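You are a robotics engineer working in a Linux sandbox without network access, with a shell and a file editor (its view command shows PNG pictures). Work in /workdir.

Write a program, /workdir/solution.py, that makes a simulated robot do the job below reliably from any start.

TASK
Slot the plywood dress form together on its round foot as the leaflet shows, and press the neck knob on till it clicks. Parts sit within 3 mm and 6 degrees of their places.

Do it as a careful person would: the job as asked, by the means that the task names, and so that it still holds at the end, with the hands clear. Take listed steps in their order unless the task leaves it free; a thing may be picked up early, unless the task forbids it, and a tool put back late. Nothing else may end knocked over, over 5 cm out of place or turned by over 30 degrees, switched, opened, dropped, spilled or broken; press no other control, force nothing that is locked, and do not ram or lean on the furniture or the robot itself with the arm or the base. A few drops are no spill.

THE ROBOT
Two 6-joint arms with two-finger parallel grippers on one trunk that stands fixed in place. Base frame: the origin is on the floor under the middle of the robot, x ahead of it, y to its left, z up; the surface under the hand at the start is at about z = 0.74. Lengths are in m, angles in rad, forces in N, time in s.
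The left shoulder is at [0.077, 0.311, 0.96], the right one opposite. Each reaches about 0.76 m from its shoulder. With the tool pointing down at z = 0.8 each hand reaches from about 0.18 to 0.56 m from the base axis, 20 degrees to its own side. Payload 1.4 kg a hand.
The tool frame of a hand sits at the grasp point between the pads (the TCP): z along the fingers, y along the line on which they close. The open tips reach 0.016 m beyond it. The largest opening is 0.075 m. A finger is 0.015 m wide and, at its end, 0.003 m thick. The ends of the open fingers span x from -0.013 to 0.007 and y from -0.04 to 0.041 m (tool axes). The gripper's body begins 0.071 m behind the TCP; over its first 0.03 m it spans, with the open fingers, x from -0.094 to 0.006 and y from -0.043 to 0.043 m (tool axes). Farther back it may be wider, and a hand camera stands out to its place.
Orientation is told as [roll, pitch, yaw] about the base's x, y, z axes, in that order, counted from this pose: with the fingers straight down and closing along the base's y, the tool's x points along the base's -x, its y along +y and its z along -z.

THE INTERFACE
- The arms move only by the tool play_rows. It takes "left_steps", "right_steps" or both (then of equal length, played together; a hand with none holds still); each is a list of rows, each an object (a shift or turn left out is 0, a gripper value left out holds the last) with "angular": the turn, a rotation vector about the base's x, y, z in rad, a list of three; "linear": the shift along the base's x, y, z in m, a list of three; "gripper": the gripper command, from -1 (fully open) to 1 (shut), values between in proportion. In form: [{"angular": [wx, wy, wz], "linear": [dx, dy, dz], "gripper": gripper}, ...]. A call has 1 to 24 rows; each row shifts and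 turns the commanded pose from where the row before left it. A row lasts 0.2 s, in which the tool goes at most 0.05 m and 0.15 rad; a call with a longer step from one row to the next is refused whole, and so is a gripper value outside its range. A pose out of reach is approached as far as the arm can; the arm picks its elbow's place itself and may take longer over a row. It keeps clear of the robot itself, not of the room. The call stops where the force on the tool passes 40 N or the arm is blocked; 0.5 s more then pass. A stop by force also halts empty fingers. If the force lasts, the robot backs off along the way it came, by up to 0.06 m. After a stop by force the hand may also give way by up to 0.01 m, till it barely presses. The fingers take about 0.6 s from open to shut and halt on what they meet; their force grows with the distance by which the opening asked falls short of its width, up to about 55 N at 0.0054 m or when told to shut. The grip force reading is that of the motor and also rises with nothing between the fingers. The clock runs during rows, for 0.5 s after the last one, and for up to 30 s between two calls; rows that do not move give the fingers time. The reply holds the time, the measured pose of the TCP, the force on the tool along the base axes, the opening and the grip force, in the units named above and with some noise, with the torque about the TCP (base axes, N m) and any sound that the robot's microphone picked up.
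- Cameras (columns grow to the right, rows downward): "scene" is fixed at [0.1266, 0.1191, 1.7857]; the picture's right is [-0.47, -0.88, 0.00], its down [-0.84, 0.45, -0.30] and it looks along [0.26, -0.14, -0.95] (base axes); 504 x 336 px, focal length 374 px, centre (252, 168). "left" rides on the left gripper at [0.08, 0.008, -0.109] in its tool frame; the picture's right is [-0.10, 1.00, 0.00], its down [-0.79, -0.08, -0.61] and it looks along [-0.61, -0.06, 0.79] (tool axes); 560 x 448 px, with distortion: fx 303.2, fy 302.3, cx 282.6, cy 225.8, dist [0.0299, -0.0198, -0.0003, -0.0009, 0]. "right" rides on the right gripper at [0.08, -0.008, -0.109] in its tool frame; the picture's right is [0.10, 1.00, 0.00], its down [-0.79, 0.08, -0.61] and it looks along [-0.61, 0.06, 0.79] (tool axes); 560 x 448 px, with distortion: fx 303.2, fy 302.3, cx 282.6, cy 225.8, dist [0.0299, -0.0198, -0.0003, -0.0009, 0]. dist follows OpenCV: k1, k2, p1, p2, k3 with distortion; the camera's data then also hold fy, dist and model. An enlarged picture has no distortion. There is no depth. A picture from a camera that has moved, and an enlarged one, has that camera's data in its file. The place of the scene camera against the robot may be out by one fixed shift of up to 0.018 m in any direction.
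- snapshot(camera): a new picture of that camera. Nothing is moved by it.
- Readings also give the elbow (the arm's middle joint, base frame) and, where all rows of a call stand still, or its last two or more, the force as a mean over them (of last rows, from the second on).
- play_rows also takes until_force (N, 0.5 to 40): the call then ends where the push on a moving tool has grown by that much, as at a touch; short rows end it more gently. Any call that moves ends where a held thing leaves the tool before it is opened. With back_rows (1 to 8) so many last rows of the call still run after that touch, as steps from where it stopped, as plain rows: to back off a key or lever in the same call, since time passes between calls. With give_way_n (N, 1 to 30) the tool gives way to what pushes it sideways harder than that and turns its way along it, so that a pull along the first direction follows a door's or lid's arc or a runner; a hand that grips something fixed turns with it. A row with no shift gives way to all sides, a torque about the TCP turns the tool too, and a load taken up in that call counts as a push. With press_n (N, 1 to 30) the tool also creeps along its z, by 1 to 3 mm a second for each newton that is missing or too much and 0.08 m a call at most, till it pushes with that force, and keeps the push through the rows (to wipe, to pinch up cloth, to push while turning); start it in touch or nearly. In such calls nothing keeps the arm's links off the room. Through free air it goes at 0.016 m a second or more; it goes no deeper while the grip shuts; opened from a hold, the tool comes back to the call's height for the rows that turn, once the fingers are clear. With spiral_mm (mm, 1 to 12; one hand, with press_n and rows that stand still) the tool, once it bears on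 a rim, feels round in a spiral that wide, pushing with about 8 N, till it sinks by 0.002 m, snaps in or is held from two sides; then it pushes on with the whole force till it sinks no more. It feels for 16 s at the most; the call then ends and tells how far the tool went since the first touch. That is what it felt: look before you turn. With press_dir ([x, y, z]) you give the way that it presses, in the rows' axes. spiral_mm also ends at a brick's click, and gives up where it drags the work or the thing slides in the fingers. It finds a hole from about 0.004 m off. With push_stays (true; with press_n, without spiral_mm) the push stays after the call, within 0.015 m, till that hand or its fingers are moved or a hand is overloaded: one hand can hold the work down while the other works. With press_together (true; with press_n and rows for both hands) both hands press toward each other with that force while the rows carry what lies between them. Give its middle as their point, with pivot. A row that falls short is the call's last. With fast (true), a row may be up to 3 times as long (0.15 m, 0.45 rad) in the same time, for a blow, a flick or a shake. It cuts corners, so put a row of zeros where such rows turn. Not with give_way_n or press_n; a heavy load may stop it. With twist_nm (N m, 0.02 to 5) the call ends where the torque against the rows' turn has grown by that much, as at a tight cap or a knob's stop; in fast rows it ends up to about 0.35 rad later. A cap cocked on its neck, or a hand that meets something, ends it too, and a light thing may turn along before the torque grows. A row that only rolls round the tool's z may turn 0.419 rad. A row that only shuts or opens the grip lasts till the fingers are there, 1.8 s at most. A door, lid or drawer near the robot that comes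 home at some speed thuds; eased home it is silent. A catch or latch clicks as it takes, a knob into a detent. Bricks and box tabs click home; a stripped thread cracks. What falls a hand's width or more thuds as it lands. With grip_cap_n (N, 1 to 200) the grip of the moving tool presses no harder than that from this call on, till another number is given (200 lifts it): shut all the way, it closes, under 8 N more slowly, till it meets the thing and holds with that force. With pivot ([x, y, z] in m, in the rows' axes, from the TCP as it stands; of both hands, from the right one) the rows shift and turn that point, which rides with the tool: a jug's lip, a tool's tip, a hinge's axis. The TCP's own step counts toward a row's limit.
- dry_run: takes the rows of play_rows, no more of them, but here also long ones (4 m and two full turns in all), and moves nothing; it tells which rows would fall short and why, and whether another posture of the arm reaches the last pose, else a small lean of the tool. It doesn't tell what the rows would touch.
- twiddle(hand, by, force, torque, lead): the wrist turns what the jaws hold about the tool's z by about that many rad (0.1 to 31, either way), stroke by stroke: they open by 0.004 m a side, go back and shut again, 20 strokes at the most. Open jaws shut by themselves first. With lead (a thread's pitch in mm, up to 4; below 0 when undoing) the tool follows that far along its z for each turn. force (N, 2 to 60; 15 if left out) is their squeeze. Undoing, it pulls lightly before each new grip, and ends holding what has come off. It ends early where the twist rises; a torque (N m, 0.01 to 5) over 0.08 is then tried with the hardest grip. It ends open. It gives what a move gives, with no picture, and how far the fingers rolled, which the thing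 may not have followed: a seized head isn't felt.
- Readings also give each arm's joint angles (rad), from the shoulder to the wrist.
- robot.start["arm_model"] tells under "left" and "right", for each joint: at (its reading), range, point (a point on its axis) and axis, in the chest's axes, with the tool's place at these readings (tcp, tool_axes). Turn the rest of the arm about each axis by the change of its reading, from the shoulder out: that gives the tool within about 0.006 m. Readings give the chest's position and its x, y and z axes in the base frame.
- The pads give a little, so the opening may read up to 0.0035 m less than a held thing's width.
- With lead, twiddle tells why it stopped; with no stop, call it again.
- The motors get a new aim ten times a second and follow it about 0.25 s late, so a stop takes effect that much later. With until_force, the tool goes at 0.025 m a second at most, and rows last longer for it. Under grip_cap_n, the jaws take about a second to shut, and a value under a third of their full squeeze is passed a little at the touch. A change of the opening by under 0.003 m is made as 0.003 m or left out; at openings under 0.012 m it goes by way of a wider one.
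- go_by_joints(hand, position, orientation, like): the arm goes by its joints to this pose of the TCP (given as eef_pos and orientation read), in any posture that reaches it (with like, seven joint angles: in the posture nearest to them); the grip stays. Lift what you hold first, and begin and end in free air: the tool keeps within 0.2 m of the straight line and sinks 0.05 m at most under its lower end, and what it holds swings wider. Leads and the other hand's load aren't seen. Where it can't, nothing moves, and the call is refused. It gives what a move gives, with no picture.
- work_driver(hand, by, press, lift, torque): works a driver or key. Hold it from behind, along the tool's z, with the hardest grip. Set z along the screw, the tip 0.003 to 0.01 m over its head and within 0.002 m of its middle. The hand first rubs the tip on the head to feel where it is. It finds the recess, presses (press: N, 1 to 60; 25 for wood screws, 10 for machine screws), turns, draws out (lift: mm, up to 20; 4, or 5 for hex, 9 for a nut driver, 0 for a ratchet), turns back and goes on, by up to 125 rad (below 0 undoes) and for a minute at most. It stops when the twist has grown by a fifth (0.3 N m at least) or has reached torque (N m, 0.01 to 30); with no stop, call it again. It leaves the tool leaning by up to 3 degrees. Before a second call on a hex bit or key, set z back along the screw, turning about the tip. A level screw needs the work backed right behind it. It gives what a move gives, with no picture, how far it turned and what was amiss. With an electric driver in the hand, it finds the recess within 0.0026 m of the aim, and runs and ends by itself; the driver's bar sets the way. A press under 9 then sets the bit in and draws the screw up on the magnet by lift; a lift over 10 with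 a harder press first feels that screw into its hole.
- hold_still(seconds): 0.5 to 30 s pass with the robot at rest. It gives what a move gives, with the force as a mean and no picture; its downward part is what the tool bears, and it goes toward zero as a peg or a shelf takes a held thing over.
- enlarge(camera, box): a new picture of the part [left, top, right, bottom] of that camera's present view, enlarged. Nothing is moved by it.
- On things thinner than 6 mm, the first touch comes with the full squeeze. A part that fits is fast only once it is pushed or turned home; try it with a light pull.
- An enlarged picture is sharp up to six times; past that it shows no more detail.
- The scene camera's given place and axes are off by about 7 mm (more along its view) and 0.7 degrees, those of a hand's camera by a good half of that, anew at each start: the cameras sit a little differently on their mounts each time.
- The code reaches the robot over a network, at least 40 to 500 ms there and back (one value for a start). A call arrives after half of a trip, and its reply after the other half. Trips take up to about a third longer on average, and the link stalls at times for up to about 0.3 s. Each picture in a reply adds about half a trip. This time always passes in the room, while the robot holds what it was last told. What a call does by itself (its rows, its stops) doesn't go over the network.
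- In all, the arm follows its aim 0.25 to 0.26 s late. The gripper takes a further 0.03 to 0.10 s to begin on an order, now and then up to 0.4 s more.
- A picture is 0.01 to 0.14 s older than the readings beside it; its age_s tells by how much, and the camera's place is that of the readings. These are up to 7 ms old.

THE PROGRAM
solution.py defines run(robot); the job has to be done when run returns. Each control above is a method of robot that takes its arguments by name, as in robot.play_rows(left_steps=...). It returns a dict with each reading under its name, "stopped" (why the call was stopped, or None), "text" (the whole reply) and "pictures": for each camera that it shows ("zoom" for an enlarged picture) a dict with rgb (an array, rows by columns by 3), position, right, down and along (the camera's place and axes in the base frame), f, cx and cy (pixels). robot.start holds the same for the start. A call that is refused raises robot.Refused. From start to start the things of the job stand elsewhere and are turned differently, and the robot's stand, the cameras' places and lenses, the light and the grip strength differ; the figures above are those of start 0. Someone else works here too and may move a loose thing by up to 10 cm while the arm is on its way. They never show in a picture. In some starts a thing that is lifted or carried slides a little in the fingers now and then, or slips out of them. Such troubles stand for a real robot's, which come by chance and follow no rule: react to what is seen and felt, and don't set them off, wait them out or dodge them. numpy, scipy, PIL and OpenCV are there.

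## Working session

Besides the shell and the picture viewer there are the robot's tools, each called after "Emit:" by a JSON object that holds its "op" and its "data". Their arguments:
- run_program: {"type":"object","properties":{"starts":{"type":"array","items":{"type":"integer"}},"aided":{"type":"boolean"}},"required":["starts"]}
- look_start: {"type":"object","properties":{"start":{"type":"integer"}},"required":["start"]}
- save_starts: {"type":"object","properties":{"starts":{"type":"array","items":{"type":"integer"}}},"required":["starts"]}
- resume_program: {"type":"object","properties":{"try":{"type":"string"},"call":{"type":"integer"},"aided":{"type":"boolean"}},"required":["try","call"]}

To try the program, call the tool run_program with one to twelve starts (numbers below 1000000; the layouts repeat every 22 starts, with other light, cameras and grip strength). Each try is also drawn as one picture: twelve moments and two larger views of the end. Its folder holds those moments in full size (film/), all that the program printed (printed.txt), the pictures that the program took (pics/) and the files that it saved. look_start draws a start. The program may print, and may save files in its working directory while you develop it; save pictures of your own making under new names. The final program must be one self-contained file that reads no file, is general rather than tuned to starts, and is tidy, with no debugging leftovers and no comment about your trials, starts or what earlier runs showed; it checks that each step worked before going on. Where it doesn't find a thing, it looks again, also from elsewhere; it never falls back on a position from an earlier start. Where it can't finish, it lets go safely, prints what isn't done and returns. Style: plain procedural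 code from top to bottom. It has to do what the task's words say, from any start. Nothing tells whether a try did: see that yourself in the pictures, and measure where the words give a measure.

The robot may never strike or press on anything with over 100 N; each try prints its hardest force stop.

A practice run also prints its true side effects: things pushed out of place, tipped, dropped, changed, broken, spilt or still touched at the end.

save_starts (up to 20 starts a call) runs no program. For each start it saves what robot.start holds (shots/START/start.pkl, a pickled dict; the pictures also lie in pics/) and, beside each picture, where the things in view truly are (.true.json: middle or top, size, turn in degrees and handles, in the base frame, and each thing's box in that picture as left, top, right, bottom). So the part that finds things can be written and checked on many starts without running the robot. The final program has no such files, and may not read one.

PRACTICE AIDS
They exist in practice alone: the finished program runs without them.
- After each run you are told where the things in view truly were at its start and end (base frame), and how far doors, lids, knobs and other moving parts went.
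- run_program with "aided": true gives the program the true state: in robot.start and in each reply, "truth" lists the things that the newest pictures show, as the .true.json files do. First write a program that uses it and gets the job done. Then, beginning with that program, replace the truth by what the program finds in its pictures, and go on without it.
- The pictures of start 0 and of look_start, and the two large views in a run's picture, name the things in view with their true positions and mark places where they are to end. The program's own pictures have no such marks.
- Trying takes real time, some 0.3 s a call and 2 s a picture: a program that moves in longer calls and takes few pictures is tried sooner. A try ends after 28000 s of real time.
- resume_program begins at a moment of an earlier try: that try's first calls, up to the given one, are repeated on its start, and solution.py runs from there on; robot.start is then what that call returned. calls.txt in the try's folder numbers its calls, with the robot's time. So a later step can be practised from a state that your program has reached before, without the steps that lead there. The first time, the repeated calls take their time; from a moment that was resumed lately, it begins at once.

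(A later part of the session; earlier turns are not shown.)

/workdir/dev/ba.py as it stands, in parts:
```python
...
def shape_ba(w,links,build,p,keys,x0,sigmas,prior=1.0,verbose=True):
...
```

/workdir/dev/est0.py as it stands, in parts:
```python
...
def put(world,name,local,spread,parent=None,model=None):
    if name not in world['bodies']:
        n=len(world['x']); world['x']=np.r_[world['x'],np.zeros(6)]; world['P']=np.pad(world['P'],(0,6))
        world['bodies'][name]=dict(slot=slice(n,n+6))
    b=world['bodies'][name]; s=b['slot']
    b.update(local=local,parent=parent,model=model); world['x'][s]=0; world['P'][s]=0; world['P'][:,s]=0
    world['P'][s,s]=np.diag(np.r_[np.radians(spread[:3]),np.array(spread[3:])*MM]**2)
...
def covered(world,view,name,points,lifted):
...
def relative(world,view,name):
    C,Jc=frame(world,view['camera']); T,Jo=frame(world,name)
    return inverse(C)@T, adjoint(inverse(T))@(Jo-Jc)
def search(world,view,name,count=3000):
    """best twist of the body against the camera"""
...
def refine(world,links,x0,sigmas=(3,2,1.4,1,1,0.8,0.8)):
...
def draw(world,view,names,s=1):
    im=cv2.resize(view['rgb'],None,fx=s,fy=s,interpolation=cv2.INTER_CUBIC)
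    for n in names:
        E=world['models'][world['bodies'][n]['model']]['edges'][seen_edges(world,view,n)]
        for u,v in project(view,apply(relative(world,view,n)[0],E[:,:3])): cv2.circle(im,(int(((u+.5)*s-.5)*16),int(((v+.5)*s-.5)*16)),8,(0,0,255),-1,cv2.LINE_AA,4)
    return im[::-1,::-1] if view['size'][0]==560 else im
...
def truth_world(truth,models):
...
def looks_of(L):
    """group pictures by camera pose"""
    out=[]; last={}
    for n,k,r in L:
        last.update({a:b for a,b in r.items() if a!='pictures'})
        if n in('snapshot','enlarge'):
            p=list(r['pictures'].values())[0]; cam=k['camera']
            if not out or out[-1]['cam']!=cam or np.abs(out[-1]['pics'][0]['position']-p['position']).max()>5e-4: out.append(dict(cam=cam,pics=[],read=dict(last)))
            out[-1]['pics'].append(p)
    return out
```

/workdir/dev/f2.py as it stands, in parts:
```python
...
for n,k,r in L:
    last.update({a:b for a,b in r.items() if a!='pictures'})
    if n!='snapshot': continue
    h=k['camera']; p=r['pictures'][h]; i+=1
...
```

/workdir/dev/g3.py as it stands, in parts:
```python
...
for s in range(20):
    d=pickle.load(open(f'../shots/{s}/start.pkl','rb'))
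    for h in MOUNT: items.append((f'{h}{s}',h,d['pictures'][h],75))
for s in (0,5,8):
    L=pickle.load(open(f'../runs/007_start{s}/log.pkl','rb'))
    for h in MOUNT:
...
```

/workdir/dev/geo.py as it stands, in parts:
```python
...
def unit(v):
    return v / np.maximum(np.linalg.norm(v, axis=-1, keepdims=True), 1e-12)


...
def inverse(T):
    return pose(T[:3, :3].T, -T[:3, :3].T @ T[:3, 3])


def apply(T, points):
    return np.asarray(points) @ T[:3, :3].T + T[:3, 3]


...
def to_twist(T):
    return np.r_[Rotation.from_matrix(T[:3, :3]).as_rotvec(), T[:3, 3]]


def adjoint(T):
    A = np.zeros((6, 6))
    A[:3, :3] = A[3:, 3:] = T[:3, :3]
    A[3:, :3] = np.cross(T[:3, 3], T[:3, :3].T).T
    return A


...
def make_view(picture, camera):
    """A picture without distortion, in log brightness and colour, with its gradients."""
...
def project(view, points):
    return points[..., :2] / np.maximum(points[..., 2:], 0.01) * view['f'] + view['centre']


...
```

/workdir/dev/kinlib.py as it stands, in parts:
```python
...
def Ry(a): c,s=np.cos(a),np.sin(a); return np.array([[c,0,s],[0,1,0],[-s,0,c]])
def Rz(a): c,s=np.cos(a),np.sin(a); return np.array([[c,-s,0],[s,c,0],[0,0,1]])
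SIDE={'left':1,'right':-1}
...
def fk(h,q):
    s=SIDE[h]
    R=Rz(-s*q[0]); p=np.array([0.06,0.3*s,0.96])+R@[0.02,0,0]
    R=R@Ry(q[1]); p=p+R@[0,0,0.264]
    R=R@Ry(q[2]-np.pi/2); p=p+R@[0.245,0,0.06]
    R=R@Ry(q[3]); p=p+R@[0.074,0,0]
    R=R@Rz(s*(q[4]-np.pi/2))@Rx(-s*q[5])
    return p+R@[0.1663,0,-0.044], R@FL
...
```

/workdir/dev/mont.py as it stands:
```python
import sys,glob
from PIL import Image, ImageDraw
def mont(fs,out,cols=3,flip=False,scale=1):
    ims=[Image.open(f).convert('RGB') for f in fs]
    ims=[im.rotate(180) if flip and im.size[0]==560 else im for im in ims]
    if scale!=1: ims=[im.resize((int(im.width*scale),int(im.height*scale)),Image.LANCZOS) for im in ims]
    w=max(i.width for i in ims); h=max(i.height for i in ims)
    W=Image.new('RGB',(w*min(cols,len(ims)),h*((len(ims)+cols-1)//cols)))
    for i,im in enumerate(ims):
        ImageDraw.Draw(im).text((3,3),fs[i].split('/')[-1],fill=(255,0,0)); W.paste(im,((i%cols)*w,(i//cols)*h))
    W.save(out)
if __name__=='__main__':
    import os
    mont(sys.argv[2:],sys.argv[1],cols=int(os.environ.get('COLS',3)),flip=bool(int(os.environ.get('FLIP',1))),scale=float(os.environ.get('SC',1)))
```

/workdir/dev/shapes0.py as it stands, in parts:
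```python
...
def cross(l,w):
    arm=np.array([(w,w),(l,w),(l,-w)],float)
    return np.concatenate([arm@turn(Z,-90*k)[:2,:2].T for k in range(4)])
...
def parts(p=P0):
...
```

```bash
cd /workdir/dev; cat > f3.py <<'EOF'
import pickle,sys
from geo import *
from kinlib import fk,SIDE,Rx,Ry,Rz
np.set_printoptions(precision=2,suppress=True,linewidth=220)
def chain(h,q):
    s=SIDE[h]; out=[]
    p=np.array([0.06,0.3*s,0.96]); out.append((p,-s*Z)); R=Rz(-s*q[0]); p=p+R@[0.02,0,0]
    out.append((p,R@Y)); R=R@Ry(q[1]); p=p+R@[0,0,0.264]
    out.append((p,R@Y)); R=R@Ry(q[2]-np.pi/2); p=p+R@[0.245,0,0.06]
    out.append((p,R@Y)); R=R@Ry(q[3]); p=p+R@[0.074,0,0]
    out.append((p,s*R@Z)); R=R@Rz(s*(q[4]-np.pi/2)); out.append((p,-s*R@X))
    return out
def grav(h,q):
    c=chain(h,q); p,R=fk(h,q)
    ms=[(1.3,(c[1][0]+c[2][0])/2,2),(1.0,(c[2][0]+c[3][0])/2,3),(0.45,(c[3][0]+c[4][0])/2,4),(0.4,c[4][0],5),(0.75,p+R@[-0.03,0,-0.1],6)]
    return np.array([sum(np.cross(x-c[j][0],-9.81*m*Z)@c[j][1] for m,x,k in ms if j<k) for j in range(6)])
for st in (0,5,8):
    res=pickle.load(open(f'cal{st}.pkl','rb'))
    for h in SIDE:
        rs=[r for r in res if r['h']==h]
        for model in ('off','off+sag','off+sag+base','off+sag+sign','off+sag+gain'):
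            rows=[];ys=[];Ws=[]
            for r in rs:
                Ci=inverse(r['told']); c=chain(h,r['q']); g=grav(h,r['q'])
                Jq=adjoint(Ci)@np.array([np.r_[a,np.cross(p,a)] for p,a in c]).T
                cols=[np.eye(6)*np.r_[[0.006]*3,[0.005]*3],Jq*0.04]
                if 'sag' in model: cols.append(Jq*g*np.array([.003,.003,.003,.02,.02,.02]))
                if 'base' in model: cols.append(adjoint(Ci)*np.r_[[0.01]*3,[0.01]*3])
                if 'sign' in model: cols.append(Jq*np.tanh(g/0.1)*0.01)
                if 'gain' in model: cols.append(Jq*(r['q']-[0,0.6,1.2,0.5,1.57,0])*0.01)
                rows.append(np.hstack(cols)); ys.append(to_twist(Ci@r['true'])); Ws.append(np.linalg.inv(r['P']+np.diag(np.r_[[0.002]*3,[0.0005]*3]**2)))
            wt=np.ones(len(rs))
            for it in range(10):
                A=np.eye(rows[0].shape[1])+sum(w*H.T@W@H for H,W,w in zip(rows,Ws,wt)); x=np.linalg.solve(A,sum(w*H.T@W@y for H,W,y,w in zip(rows,Ws,ys,wt)))
                e=np.array([y-H@x for H,y in zip(rows,ys)]); chi=np.array([a@W@a for a,W in zip(e,Ws)]); wt=1/(1+chi/12)**2
            print(st,h,model.ljust(14),'med',np.round(np.median(chi),1),np.degrees(np.median(np.abs(e[:,:3]),0))*1.48,np.median(np.abs(e[:,3:]),0)*1480,'mount',x[3:6]*5,'off',np.degrees(x[6:12]*0.04),x[12:])
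            if model=='off+sag' and len(sys.argv)>1: print(np.c_[np.degrees(e[:,:3]),e[:,3:]*1000,chi,[grav(h,r['q']) for r in rs]])
EOF
python3 f3.py
```

```text
0 left off            med 15.7 [0.19 0.2  0.17] [2.11 1.6  0.64] mount [ 1.04  6.81 -0.78] off [-1.45 -0.12  0.62 -0.92 -2.85  2.09] []
0 left off+sag        med 6.8 [0.26 0.22 0.12] [1.37 1.09 0.71] mount [2.4  5.59 0.26] off [-1.23 -1.14  1.27 -0.98 -2.46  2.29] [ 0.    0.59 -0.64  0.34  0.45 -0.  ]
0 left off+sag+base   med 3.2 [0.11 0.11 0.08] [0.6  0.73 0.46] mount [0.11 5.65 2.31] off [-0.93  0.55 -0.01 -1.14 -2.94  2.73] [ 0.    0.25  0.48  0.09  0.77 -0.08  0.25 -1.6  -0.21  1.2   0.87 -0.01]
0 left off+sag+sign   med 6.8 [0.26 0.22 0.11] [1.39 1.08 0.7 ] mount [2.4  5.55 0.28] off [-1.23 -1.07  1.2  -0.98 -2.46  2.29] [ 0.    0.59 -0.65  0.34  0.3   0.    0.   -0.12  0.13  0.03  0.06  0.01]
0 left off+sag+gain   med 7.5 [0.24 0.16 0.11] [1.31 1.04 0.51] mount [2.52 4.68 0.34] off [-1.22 -0.82  1.03 -0.5  -2.46  2.32] [ 0.    0.4  -0.58 -0.07  0.11  0.06  0.11  0.68  0.13 -0.61 -0.04 -0.17]
0 right off            med 11.0 [0.08 0.21 0.16] [1.89 1.79 1.04] mount [2.21 2.84 9.5 ] off [-0.07  1.02 -1.73  3.36  1.25 -1.4 ] []
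0 right off+sag        med 10.5 [0.15 0.19 0.2 ] [2.06 1.31 0.87] mount [ 2.22  2.81 10.12] off [-0.11  2.04 -1.27  3.22  0.99 -1.45] [ 0.   -0.69 -0.44  0.39  0.04 -0.11]
0 right off+sag+base   med 3.1 [0.07 0.19 0.07] [0.6  0.65 0.37] mount [1.25 2.11 5.47] off [-0.08  0.19  0.21  2.46  1.33 -1.17] [ 0.    0.17 -0.27  0.51  0.79 -0.17  0.62 -1.36  0.61  1.95  0.6  -0.19]
0 right off+sag+sign   med 10.9 [0.2  0.18 0.2 ] [2.15 1.31 0.93] mount [ 2.2   2.89 10.02] off [-0.1   1.95 -1.22  3.04  1.   -1.45] [ 0.   -0.7  -0.39  0.28  0.04 -0.08  0.    0.21 -0.13  0.34 -0.03 -0.41]
0 right off+sag+gain   med 9.2 [0.07 0.12 0.26] [1.69 0.54 0.58] mount [0.63 3.41 7.65] off [ 0.17  0.93 -1.94  2.4   1.07 -1.25] [ 0.    0.16  0.04  0.44 -0.11 -0.17 -0.9  -0.12  1.44  1.13 -0.05 -0.77]
5 left off            med 4.9 [0.11 0.11 0.27] [0.76 0.38 0.48] mount [-1.14  2.95 -0.43] off [ 0.28  0.15  0.04  0.59  1.15 -0.06] []
5 left off+sag        med 4.7 [0.06 0.12 0.25] [0.76 0.36 0.43] mount [-1.18  2.54 -0.29] off [ 0.27  0.15 -0.28  0.61  1.18 -0.08] [ 0.    0.    0.22  0.14 -0.02 -0.42]
5 left off+sag+base   med 2.6 [0.05 0.06 0.09] [0.74 0.31 0.42] mount [-1.82  2.52 -0.19] off [ 0.11  0.4   0.39  0.13  1.3  -0.08] [ 0.    0.14  0.29  0.19  0.83 -0.01 -0.52 -1.42 -0.46  1.42 -0.41  0.17]
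5 left off+sag+sign   med 5.0 [0.07 0.12 0.23] [0.77 0.36 0.46] mount [-1.2   2.75 -0.32] off [ 0.27  0.14 -0.25  0.51  1.17 -0.11] [ 0.   -0.01  0.27  0.11 -0.1  -0.18  0.    0.01 -0.03  0.06  0.   -0.88]
5 left off+sag+gain   med 4.7 [0.06 0.09 0.24] [0.74 0.46 0.38] mount [-1.34  1.99 -0.35] off [ 0.27 -0.03 -0.59  0.68  1.2  -0.1 ] [ 0.    0.19  0.17  0.16 -0.34 -0.51 -0.08  0.08  0.53  0.27 -0.15 -0.19]
5 right off            med 24.8 [0.51 0.38 0.21] [1.48 0.95 0.9 ] mount [-4.72  2.54 -1.74] off [-0.7  -0.48 -0.3   1.81 -1.64 -0.12] []
5 right off+sag        med 11.5 [0.22 0.31 0.21] [1.2  1.5  1.19] mount [-4.47  1.65  0.84] off [-0.66 -1.41 -0.38  2.09 -1.59 -0.07] [ 0.    0.4   0.08  0.67 -1.76  0.05]
5 right off+sag+base   med 9.4 [0.26 0.29 0.1 ] [1.22 1.65 0.58] mount [-0.48  6.45 -7.03] off [-0.35  0.28  0.25  2.13 -1.78  0.43] [ 0.    0.18 -0.19  0.21 -0.33 -0.03  0.26 -1.16  0.46  1.77 -0.48 -0.32]
5 right off+sag+sign   med 12.1 [0.18 0.27 0.27] [1.76 1.26 1.08] mount [-4.87  2.09  1.34] off [-0.68 -1.12 -0.4   2.44 -2.22 -0.08] [ 0.    0.33  0.12  0.3  -0.59  0.06  0.   -0.12 -0.04  0.17 -2.11  0.32]
5 right off+sag+gain   med 12.2 [0.19 0.22 0.31] [1.59 1.37 1.23] mount [-5.07  1.58 -0.25] off [-0.48 -1.02  0.    2.03 -1.55 -0.02] [ 0.    0.19 -0.06  0.47 -1.6   0.04 -0.46 -0.17 -0.54 -0.45  0.29 -0.27]
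8 left off            med 10.9 [0.06 0.14 0.13] [1.42 0.83 0.97] mount [ 0.79 -2.17  9.97] off [-0.9   0.63 -0.19  0.99 -1.74 -2.17] []
8 left off+sag        med 8.6 [0.05 0.11 0.14] [1.1  0.8  0.75] mount [ 0.18 -3.88  9.75] off [-0.97  0.83 -1.22  1.04 -1.87 -2.24] [ 0.   -0.08  0.52  0.45 -0.34 -0.36]
8 left off+sag+base   med 2.1 [0.1  0.13 0.11] [0.87 0.45 0.44] mount [-0.05 -3.06  8.84] off [-0.66 -0.26  0.06  1.11 -1.99 -1.68] [ 0.    0.25  0.47  0.19  0.46 -0.26  0.18 -1.07 -0.36  1.55  0.56 -0.36]
8 left off+sag+sign   med 8.0 [0.07 0.11 0.12] [1.04 0.74 0.7 ] mount [-0.07 -3.5   9.55] off [-1.    0.83 -1.24  0.76 -1.84 -2.26] [ 0.   -0.1   0.69  0.16  0.39 -0.18  0.    0.09 -0.13  0.65 -0.25 -0.92]
8 left off+sag+gain   med 7.9 [0.05 0.13 0.11] [0.87 0.42 0.63] mount [ 1.47 -4.35  9.78] off [-0.81 -0.15 -1.33  1.12 -1.89 -2.14] [ 0.    0.55  0.27  0.22 -0.09 -0.11 -0.11 -0.09  1.34  0.43  0.32 -0.45]
8 right off            med 27.0 [0.12 0.22 0.14] [2.25 3.25 0.86] mount [ 2.05 -3.96 -5.73] off [ 0.77 -1.23  1.41 -2.93  1.74  1.12] []
8 right off+sag        med 26.9 [0.09 0.25 0.16] [2.81 0.95 0.78] mount [ 1.67 -6.07 -4.38] off [ 0.86 -2.74  1.43 -2.74  1.99  1.19] [ 0.    0.79 -0.1   0.23  0.52 -0.07]
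8 right off+sag+base   med 2.7 [0.13 0.16 0.05] [0.39 0.57 0.35] mount [ 1.72 -1.66  1.11] off [ 0.63  0.14  0.14 -3.05  1.92  0.99] [ 0.    0.19 -0.04  0.5   0.6  -0.2   0.51 -1.39  0.12  0.12  0.28  0.2 ]
8 right off+sag+sign   med 27.6 [0.09 0.22 0.16] [2.82 0.9  0.76] mount [ 1.69 -6.2  -4.18] off [ 0.85 -2.59  1.33 -2.62  1.94  1.17] [ 0.    0.81 -0.14  0.32  0.07 -0.06  0.   -0.28  0.14 -0.1   0.4  -0.3 ]
8 right off+sag+gain   med 19.8 [0.09 0.19 0.12] [2.66 1.3  0.57] mount [ 1.82 -5.62 -0.81] off [ 0.63 -2.24  2.23 -2.62  2.04  1.09] [ 0.    0.05  0.06  0.14  0.11  0.05  1.31  0.68 -0.91 -0.67  0.16  0.5 ]
```

```bash
cd /workdir/dev; cat > f4.py <<'EOF'
import pickle
from ba import *
import shapes0
np.set_printoptions(precision=2,suppress=True,linewidth=200)
w,links=pickle.load(open('w5.pkl','rb'))
links=[(v,n) for v,n in links if v['size'][0]==560 and v['f']>400 or n in('rack','tray') and v['size'][0]==560]
p=dict(shapes0.P0)
keys=[k for k in p if k not in ('tab','tabc','b0','bs','n0','m0','fh')]
st=shape_ba(w,links,shapes0.parts,p,keys,0*w['x'],(4,3,2,1.5,1,1,0.8,0.8),prior=1.0)
pickle.dump((p,w),open('p5.pkl','wb'))
vs=[]
for v,n in links:
    if v['f']>400 and not any(v is u for u in vs): vs.append(v)
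names=[n for n,b in w['bodies'].items() if b['model']]
ims=[draw(w,v,names,1.5)[:660] for v in vs[:6]]
cv2.imwrite('../pics/a.png',np.vstack([np.hstack([ims[0],ims[1]]),np.hstack([ims[2],ims[3]])])[:,:,::-1])
EOF
time python3 f4.py
```

```text
4 [0.73 1.6 ]
3 [0.72 0.92]
2 [0.7  0.62]
1.5 [0.7  0.47]
1 [0.69 0.37]
1 [0.7  0.36]
0.8 [0.69 0.34]
0.8 [0.69 0.34]
th=12.25(0.17) w0=53.22(0.09) w1=50.22(0.09) h1=28.14(0.15) r1=41.46(0.08) v1=4.09(0.68) w2=38.69(0.06) h2=54.17(0.13) r2=30.45(0.06) v2=4.61(0.49) w3=27.68(0.06) h3=78.23(0.13) r3=19.36(0.05) v3=5.41(0.18) w4=13.06(0.04) h4=102.34(0.14) sl=2.23(0.01) ch=1.51(0.08) hs=57.11(0.15) hs2=57.21(0.17) h5=126.25(0.22) h6=114.18(0.27) b1u=12.59(0.13) b1h=11.58(0.90) b2u=13.59(0.16) b2h=22.98(0.53) b3u=21.17(0.11) b3h=44.52(0.42) b4u=22.16(0.11) b4h=55.89(0.32) b5u=27.16(0.09) b5h=63.88(0.23) b6u=25.16(0.13) b6h=70.20(0.17) nk=8.08(0.03) b7h=77.63(0.17) nc=1.77(0.09) b8h=88.08(0.16) bt=47.90(0.16) ns=23.85(0.24) n1u=20.97(0.59) n1h=13.79(0.97) n2u=23.30(0.18) n2h=25.74(0.39) n3u=18.45(0.42) n3h=34.97(0.67) n4u=12.09(0.12) n4h=43.81(0.29) n5u=12.18(0.13) n5h=51.93(0.17) n6h=63.99(0.16) m1u=14.48(0.15) m1h=18.06(0.99) m2u=16.00(0.11) m2h=31.96(0.42) m3u=12.02(0.16) m3h=43.89(0.56) m4u=12.03(0.17) fr=58.07(0.07) fr2=59.15(0.10) cl=22.68(0.06) cw=2.32(0.02) t=1.93(0.01)
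real	0m55.524s
user	0m57.545s
sys	0m0.598s
```

View /workdir/pics/a.png

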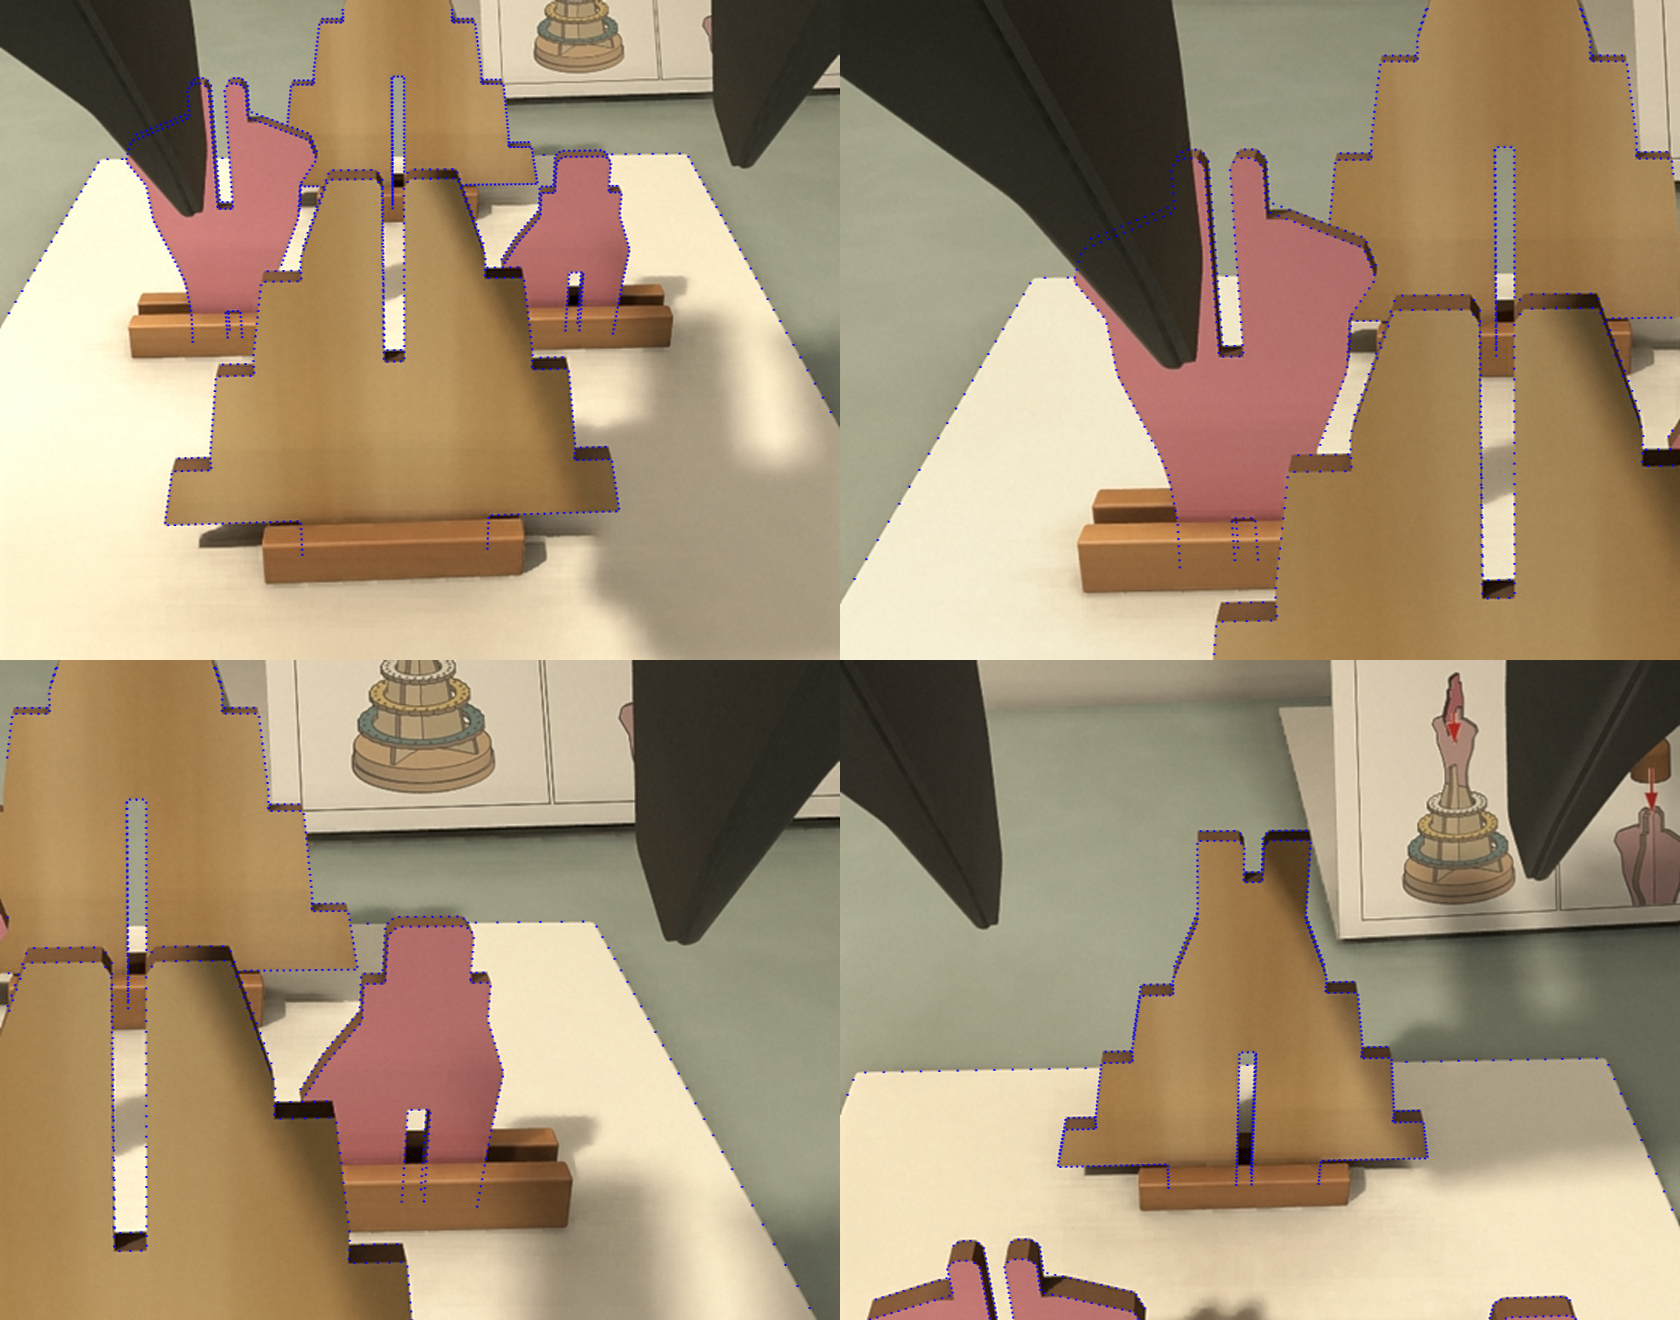

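```bash
cd /workdir/dev; cat > c1.py <<'EOF'
import pickle,warnings
warnings.simplefilter('ignore')
from ba import *
import shapes0
np.set_printoptions(precision=2,suppress=True,linewidth=220)
M=shapes0.parts(dict(shapes0.P0,fr=58,fr2=59.5,cw=2.4))
def colours(w,v,names):
    out={}
    for n in names:
        S=w['models'][n]['skin']; T=relative(w,v,n)[0]; eye=inverse(T)[:3,3]
        S=S[(unit(eye-S[:,:3])*S[:,3:]).sum(1)>0.2]
        if len(S)<5: continue
        S=S[~covered(w,v,n,S[:,:3],S[:,:3]+S[:,3:]*0.001)]
        pc=apply(T,S[:,:3]); uv=project(v,pc); uv=uv[(uv>0).all(1)&(uv<v['size']-1).all(1)&(pc[:,2]>0.03)]
        if len(uv)<8: continue
        c=np.log(v['rgb'][uv[:,1].round().astype(int),uv[:,0].round().astype(int)]+4.)
        out[n]=np.median(np.c_[np.exp(c.mean(1)),100*(c[:,0]-c[:,1]),100*(c[:,1]-c[:,2])],0).round().astype(int)
    return out
for s in range(20):
    d=pickle.load(open(f'../shots/{s}/start.pkl','rb')); import json
    tr=json.load(open(f'../shots/{s}/pics/000_scene.true.json'))['things']
    w=truth_world(tr,M); names=list(w['bodies'])
    v=make_view(d['pictures']['scene'],'c'); put(w,'c',v['told'],(0.7,0.7,0.7,12,12,12)); x0=w['x'].copy()
    _,sc=search(w,v,'rack' if 'rack' in names else 'tray'); refine(w,[(v,n) for n in names],x0)
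    c=np.log(v['rgb'].reshape(-1,3)+4.); br=c.mean(1); k=(br>np.percentile(br,85))&(v['rgb'].reshape(-1,3).max(1)<252)
    wb=np.median(np.c_[100*(c[k,0]-c[k,1]),100*(c[k,1]-c[k,2])],0).round()
    print(s,wb,' '.join(f'{k[:3]}{a[0]},{a[1]},{a[2]}' for k,a in colours(w,v,names).items()))
for s in (0,5,8):
    L=pickle.load(open(f'../runs/007_start{s}/log.pkl','rb')); res=pickle.load(open(f'cal{s}.pkl','rb'))
    pics=[r['pictures'][k['camera']] for n,k,r in L if n=='snapshot']
    for r in res[::6]:
        p=min(pics,key=lambda p:np.abs(p['position']-r['told'][:3,3]).sum())
        w=truth_world(L[0][2]['truth'],M); names=list(w['bodies']); v=make_view(p,'c'); put(w,'c',r['true'],np.ones(6))
        c=np.log(v['rgb'].reshape(-1,3)+4.); br=c.mean(1); k=(br>np.percentile(br,85))&(v['rgb'].reshape(-1,3).max(1)<252)
        wb=np.median(np.c_[100*(c[k,0]-c[k,1]),100*(c[k,1]-c[k,2])],0).round()
        print(s,r['h'],wb,' '.join(f'{k[:3]}{a[0]},{a[1]},{a[2]}' for k,a in colours(w,v,names).items()))
EOF
python3 c1.py; cd ..; ls runs/003_start1/pics runs/003_start13/pics | tr '\n' ' '
```

```text
0 [ 3. 17.] foo124,34,48 sho78,27,47 tal123,26,46 wid139,46,9 nar116,48,9 lar53,-16,13 mid99,30,71 sma186,8,15 rac216,9,17 tra156,9,18
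1 [ 1. 10.] foo142,27,32 tal147,23,37 wid158,39,4 nar144,42,6 lar69,-22,0 mid118,25,61 sma196,6,9 tra178,7,11 rac238,6,9
2 [-6.  4.] foo128,24,34 sho87,14,30 tal122,15,31 wid131,34,0 nar84,36,4 lar58,-24,-3 mid109,19,51 sma197,-1,4 rac190,0,5 tra163,1,6
3 [-4.  1.] foo153,18,25 tal141,12,26 wid157,30,-8 nar78,-4,-1 lar75,-35,-7 mid129,16,60 sma226,-4,2 rac256,-2,0 tra202,-3,5
4 [2. 6.] foo159,27,36 sho112,19,32 tal138,19,32 wid147,38,-2 nar128,40,1 lar82,-22,-2 mid149,22,57 sma253,1,5 rac250,2,6
5 [2. 6.] foo156,28,35 sho99,18,33 tal144,18,32 wid153,37,-1 nar142,38,-1 lar75,-24,-4 mid134,22,58 sma234,2,4 rac232,2,6
6 [2. 8.] foo125,29,43 sho98,19,35 tal121,20,37 wid134,40,0 nar118,40,2 lar57,-22,3 mid107,22,67 sma194,2,8 rac216,3,10
7 [3. 9.] foo168,27,36 sho111,21,35 tal137,21,35 wid138,39,3 nar129,42,5 lar85,-15,7 mid156,21,51 sma252,0,8 rac252,0,8 tra229,4,12
8 [ 4. 10.] foo136,29,38 sho109,17,27 tal125,22,37 wid130,40,3 nar105,41,6 lar68,-25,3 mid118,25,67 sma211,5,10 rac202,6,12 tra181,6,12
9 [-1.  2.] foo155,23,30 sho106,13,26 tal144,15,27 wid151,33,-6 nar131,33,-4 lar72,-26,-6 mid72,1,7 sma221,-1,2 tra189,0,4 rac245,0,2
10 [10. 15.] foo134,36,46 lar70,-15,8 mid125,30,65 sma211,9,14 rac214,10,16 tra184,11,16
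11 [1. 8.] foo115,24,35 sho72,18,36 tal91,18,36 wid99,38,0 nar90,39,4 lar52,-33,2 mid101,21,67 sma178,1,8 rac167,2,10
12 [2. 7.] foo146,27,37 sho102,18,34 tal136,18,35 wid150,37,-2 nar138,38,-1 lar70,-30,-2 mid36,2,7 sma203,1,7 tra164,2,8 rac241,1,7
13 [ 1. 11.] foo158,31,39 sho110,23,41 tal144,23,39 wid168,40,6 nar130,44,7 lar74,-21,5 mid133,27,69 sma238,6,10 tra206,8,14 rac245,4,9
14 [1. 6.] foo157,27,38 sho258,0,0 tal142,18,33 wid115,0,0 nar149,38,0 lar69,-25,0 mid139,21,60 sma246,1,5 rac253,0,2 tra218,2,8
15 [ 1. 14.] foo150,28,41 sho135,19,41 tal134,20,42 wid146,39,7 nar125,40,10 lar69,-22,8 mid126,23,68 sma221,3,12 rac237,3,12 tra192,5,16
16 [1. 8.] foo173,24,31 sho117,16,33 tal151,16,34 wid162,33,3 nar157,31,6 lar88,-17,1 mid151,20,53 sma250,1,6 rac253,1,6 tra225,3,9
17 [-2.  3.] foo141,23,30 sho101,14,27 tal118,16,29 wid124,36,-7 nar119,36,-4 lar70,-35,-8 mid123,19,61 sma216,-2,2 rac224,-1,4 tra192,-1,4
18 [-9.  2.] foo140,18,31 sho98,7,26 tal133,9,28 wid137,28,-6 nar120,29,-4 lar58,-41,-10 mid119,12,47 sma218,-6,0 rac225,-6,2 tra188,-6,2
19 [7. 9.] foo122,34,44 sho76,24,38 tal114,26,38 wid124,47,0 nar85,47,3 lar49,-24,3 mid102,28,69 sma196,6,9 rac205,8,10 tra165,8,11
0 left [ 7. 16.] foo112,36,51 sho125,27,48 tal131,25,45 wid113,34,42 nar137,48,5 lar56,-29,5 mid85,31,93 sma188,6,14 rac235,6,16 tra156,7,17
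0 left [ 6. 16.] foo91,37,50 tal130,25,45 wid151,46,4 nar136,48,5 lar57,-15,11 mid95,29,79 sma186,6,14 rac231,6,16 tra158,7,17
0 left [ 8. 16.] tal121,25,45 wid147,45,5 rac208,7,17
0 left [ 8. 16.] sho143,21,42 tal130,25,45 wid152,46,4 nar128,48,5 rac231,7,16
0 right [ 5. 18.] foo169,34,47 tal159,24,41 lar80,-30,5 mid132,32,97 sma192,11,19 rac259,0,0 tra201,11,18
0 right [ 3. 13.] foo166,35,50 tal183,26,45 wid196,32,7 nar187,42,8 lar82,-17,10 mid133,32,94 sma246,1,14 rac255,0,5 tra218,10,18
0 right [ 4. 12.] foo169,35,48 lar63,-22,9 mid88,36,97 sma247,1,13 tra197,11,19
0 right [ 7. 16.] foo145,35,47 tal161,27,44 rac192,11,18
5 left [2. 4.] foo141,29,39 sho134,16,34 tal137,19,35 wid152,40,-7 nar141,41,-5 lar74,-16,-2 mid19,7,15 sma213,2,3 rac247,2,4
5 left [2. 4.] foo118,30,39 sho128,16,33 tal131,18,34 wid142,41,-6 nar140,41,-5 lar70,-14,-1 mid118,25,68 sma212,2,3 rac236,1,4
5 left [2. 4.] sho138,16,34 tal136,18,34 wid152,40,-6 nar140,42,-5 rac246,2,3
5 left [3. 6.] foo96,32,39 sho95,19,34 tal98,20,33 wid115,43,-6 nar78,43,-3 lar52,-7,0 mid77,25,59 sma164,3,4 rac201,3,6
5 right [1. 4.] foo175,27,36 sho121,18,36 tal37,0,10 wid45,8,7 nar40,-2,10 rac231,2,7
5 right [2. 5.] foo180,26,35 lar88,-14,0 mid155,24,74 sma258,0,0 rac258,0,0
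5 right [2. 4.] foo20,5,11 lar80,-33,-6 mid111,25,67 sma43,4,9 rac19,5,10
5 right [2. 4.] foo172,25,33 sho128,16,32 tal43,2,12 wid174,33,-1 nar171,33,-1 lar91,-32,-7 mid148,24,78 sma255,0,2 rac243,2,5
8 left [-3.  9.] foo116,32,43 lar58,-33,-1 mid60,20,52 sma181,3,8 tra162,4,10
8 left [3. 9.] foo94,33,43 sho110,18,34 tal109,21,37 wid115,44,-4 nar113,45,-2 lar55,-17,3 mid95,26,71 sma180,3,8 rac204,4,10 tra157,4,10
8 left [3. 8.] tal112,22,37 wid134,42,-4 rac191,4,10
8 left [3. 8.] foo92,33,43 tal99,22,38 nar115,44,-2 lar55,-13,5 mid93,24,60 sma175,3,8 rac164,4,10 tra157,4,10
8 right [-3.  4.] foo155,23,37 tal67,8,22 wid42,-5,8 nar44,-4,9 sma238,-3,3 rac215,-1,5 tra221,-2,6
8 right [-3.  5.] foo152,22,35 tal138,13,30 lar75,-34,-4 mid128,19,77 sma231,-3,3 rac240,-3,1 tra204,-2,6
8 right [-2.  5.] foo151,22,36 sho110,13,31 tal39,4,21 wid158,31,-5 nar132,33,-3 lar79,-39,-6 mid107,21,82 sma216,-4,3 rac221,-2,5 tra190,-2,7
runs/003_start1/pics: 000_left.json 000_left.png 000_right.json 000_right.png 000_scene.json 000_scene.png 001_zoom.json 001_zoom.png  runs/003_start13/pics: 000_left.json 000_left.png 000_right.json 000_right.png 000_scene.json 000_scene.png 001_zoom.json 001_zoom.png 
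```

```bash
cd /workdir; COLS=4 SC=0.8 python3 dev/mont.py pics/a.png $(for s in 1 2 3 5 6 7 8 9 10 12 13 14; do echo shots/$s/pics/000_scene.png; done)
```

```text
(no output)
```

View /workdir/pics/a.png

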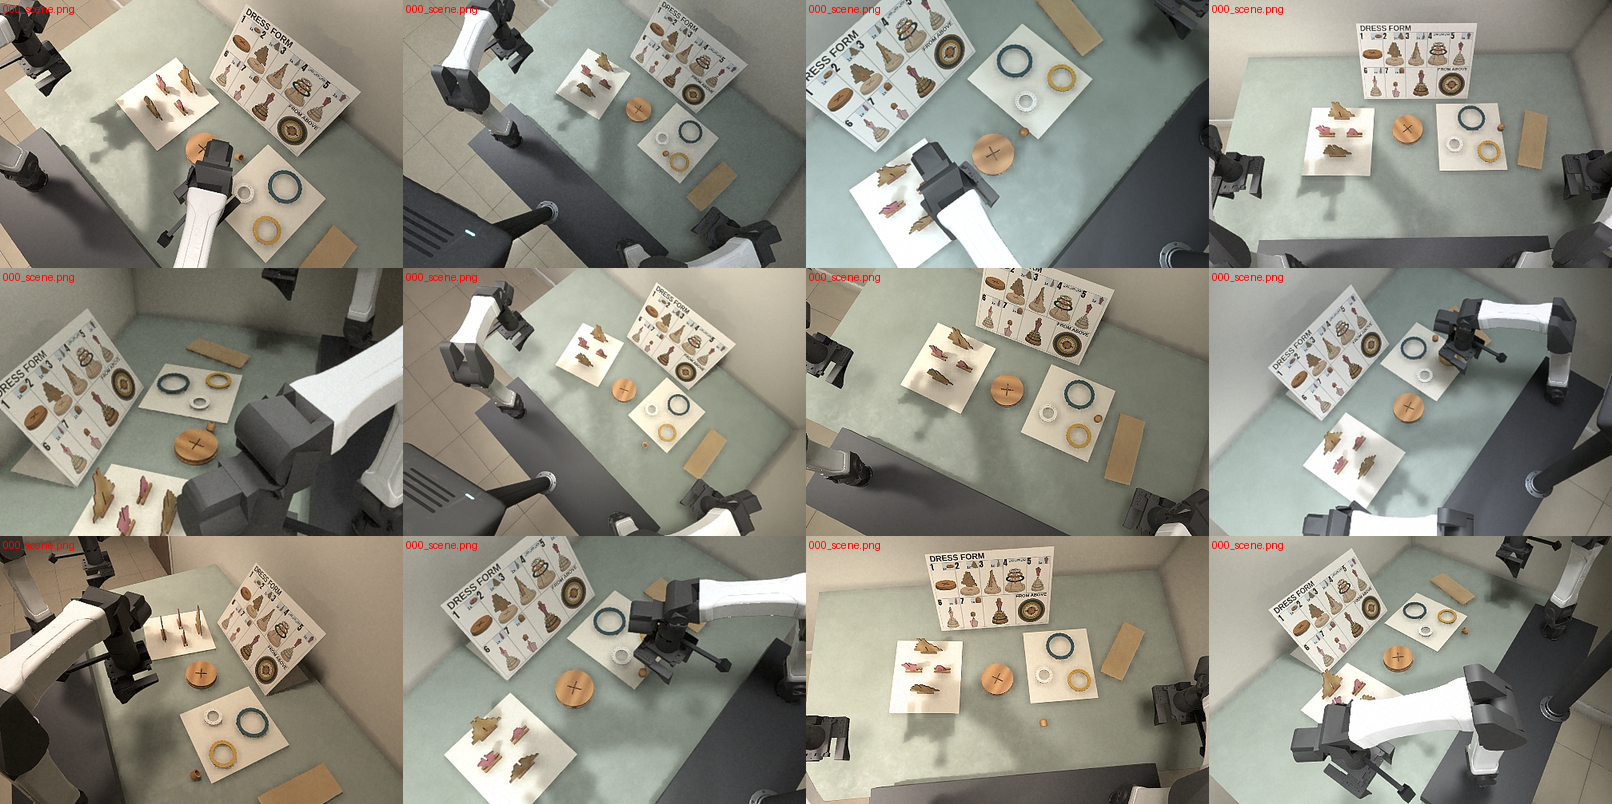

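```bash
cd /workdir; P=runs/005_start0/pics; python3 dev/mont.py pics/a.png $P/031_zoom.png $P/032_zoom.png $P/036_zoom.png $P/042_zoom.png $P/018_zoom.png $P/022_zoom.png; cd dev; python3 - <<'EOF'
import pickle,numpy as np
from kinlib import *
np.set_printoptions(precision=4,suppress=True,linewidth=200)
for s in range(0,20,1):
    d=pickle.load(open(f'../shots/{s}/start.pkl','rb')); o=[]
    for h in SIDE:
        p,R=fk(h,np.delete(d[h+'_joint angles'],2)); o+=[np.array(d[h+'_eef_pos']).round(3),((p-d[h+'_eef_pos'])*1000).round(1),np.round(d[h+'_orientation'],2)]
    print(s,*o)
print({k:v for k,v in d['pictures']['left'].items() if k!='rgb'})
EOF
```

```text
0 [0.262 0.463 0.988] [ 0.  -0.  -0.2] [ 0.01 -0.    0.  ] [ 0.261 -0.463  0.962] [0.1 0.4 0.1] [-0.01  0.    0.  ]
1 [0.248 0.482 0.962] [0.2 0.  0.3] [0.01 0.   0.  ] [ 0.32  -0.09   0.962] [-0.2  0.   0.1] [0. 0. 0.]
2 [0.257 0.471 1.014] [0.  0.1 0.3] [0.01 0.   0.  ] [ 0.268 -0.458  0.961] [-0.3 -0.  -0.3] [-0.01 -0.    0.  ]
3 [0.364 0.239 0.962] [ 0.1 -0.4  0. ] [0.01 0.   0.  ] [ 0.287 -0.426  0.997] [ 0.2 -0.  -0.1] [-0.01 -0.    0.  ]
4 [0.25  0.475 1.012] [0.2 0.  0. ] [ 0.02 -0.    0.  ] [ 0.272 -0.449  0.998] [-0.2 -0.  -0. ] [-0.01 -0.    0.  ]
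5 [0.276 0.446 0.961] [0.  0.1 0.1] [0.01 0.   0.  ] [ 0.245 -0.477  1.015] [-0.4 -0.1  0. ] [-0.01  0.    0.  ]
6 [0.23  0.495 0.991] [-0.1 -0.2  0.1] [0.02 0.   0.  ] [ 0.286 -0.426  1.   ] [-0.4  0.1  0.2] [-0.01 -0.   -0.  ]
7 [0.242 0.491 0.982] [0.  0.2 0.1] [ 0.01 -0.    0.  ] [ 0.28  -0.436  0.96 ] [ 0.2  0.1 -0.3] [-0.01 -0.    0.  ]
8 [0.266 0.462 1.009] [ 0.2 -0.4  0. ] [ 0.01 -0.    0.  ] [ 0.259 -0.466  0.961] [ 0.  -0.7 -0. ] [-0.01  0.   -0.  ]
9 [0.264 0.455 0.987] [-0.2 -0.1 -0.1] [0.01 0.   0.  ] [ 0.349 -0.184  0.962] [ 0.1 -0.3 -0.4] [0. 0. 0.]
10 [0.26  0.466 0.961] [-0.1 -0.1 -0. ] [0.01 0.   0.  ] [ 0.254 -0.095  1.018] [ 0.4  0.1 -0.1] [-0.01  0.01  0.  ]
11 [0.267 0.458 0.962] [0.6 0.2 0.1] [0.01 0.   0.  ] [ 0.258 -0.47   1.027] [-0.1 -0.4  0.1] [-0.01  0.   -0.  ]
12 [0.251 0.477 1.019] [-0.4 -0.3  0.1] [0.01 0.   0.  ] [ 0.316 -0.107  0.963] [-0.3 -0.1 -0.1] [0. 0. 0.]
13 [0.251 0.477 1.015] [-0.1  0.5 -0.6] [0.01 0.   0.  ] [ 0.274 -0.451  0.962] [ 0.1 -0.1 -0.2] [-0.01 -0.    0.  ]
14 [0.255 0.471 0.961] [ 0.  -0.   0.1] [0.01 0.   0.  ] [ 0.268 -0.456  0.963] [ 0.4  0.  -0. ] [-0.01  0.    0.  ]
15 [0.215 0.512 0.962] [0.3 0.1 0.1] [0.01 0.   0.  ] [ 0.296 -0.407  0.958] [ 0.4  0.3 -0.1] [-0.01  0.    0.  ]
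16 [0.254 0.471 0.961] [ 0.3  0.2 -0. ] [0.01 0.   0.  ] [ 0.269 -0.456  0.962] [ 0.1 -0.4  0.1] [-0.02  0.   -0.  ]
17 [0.25  0.476 0.962] [-0.4  0.   0.2] [0.01 0.   0.  ] [ 0.271 -0.447  0.96 ] [-0.5 -0.1 -0.3] [-0.01 -0.    0.  ]
18 [0.253 0.47  0.962] [ 0.1 -0.3 -0.2] [ 0.01  0.   -0.  ] [ 0.269 -0.456  0.963] [ 0.4  0.  -0. ] [-0.01  0.   -0.  ]
19 [0.249 0.478 1.003] [-0.4  0.  -0.3] [ 0.01  0.   -0.  ] [ 0.275 -0.449  1.014] [ 0.2 -0.   0.2] [-0.01  0.    0.  ]
{'position': array([0.1691, 0.4856, 1.1133]), 'right': array([0.1   , 0.9949, 0.01  ]), 'down': array([ 0.787 , -0.0852,  0.611 ]), 'along': array([ 0.6088, -0.0532, -0.7916]), 'f': 303.2, 'cx': 282.6, 'cy': 225.8, 'fy': 302.3, 'dist': array([ 0.0299, -0.0198, -0.0003, -0.0009,  0.    ]), 'model': 'radial', 'age_s': 0.095}
```

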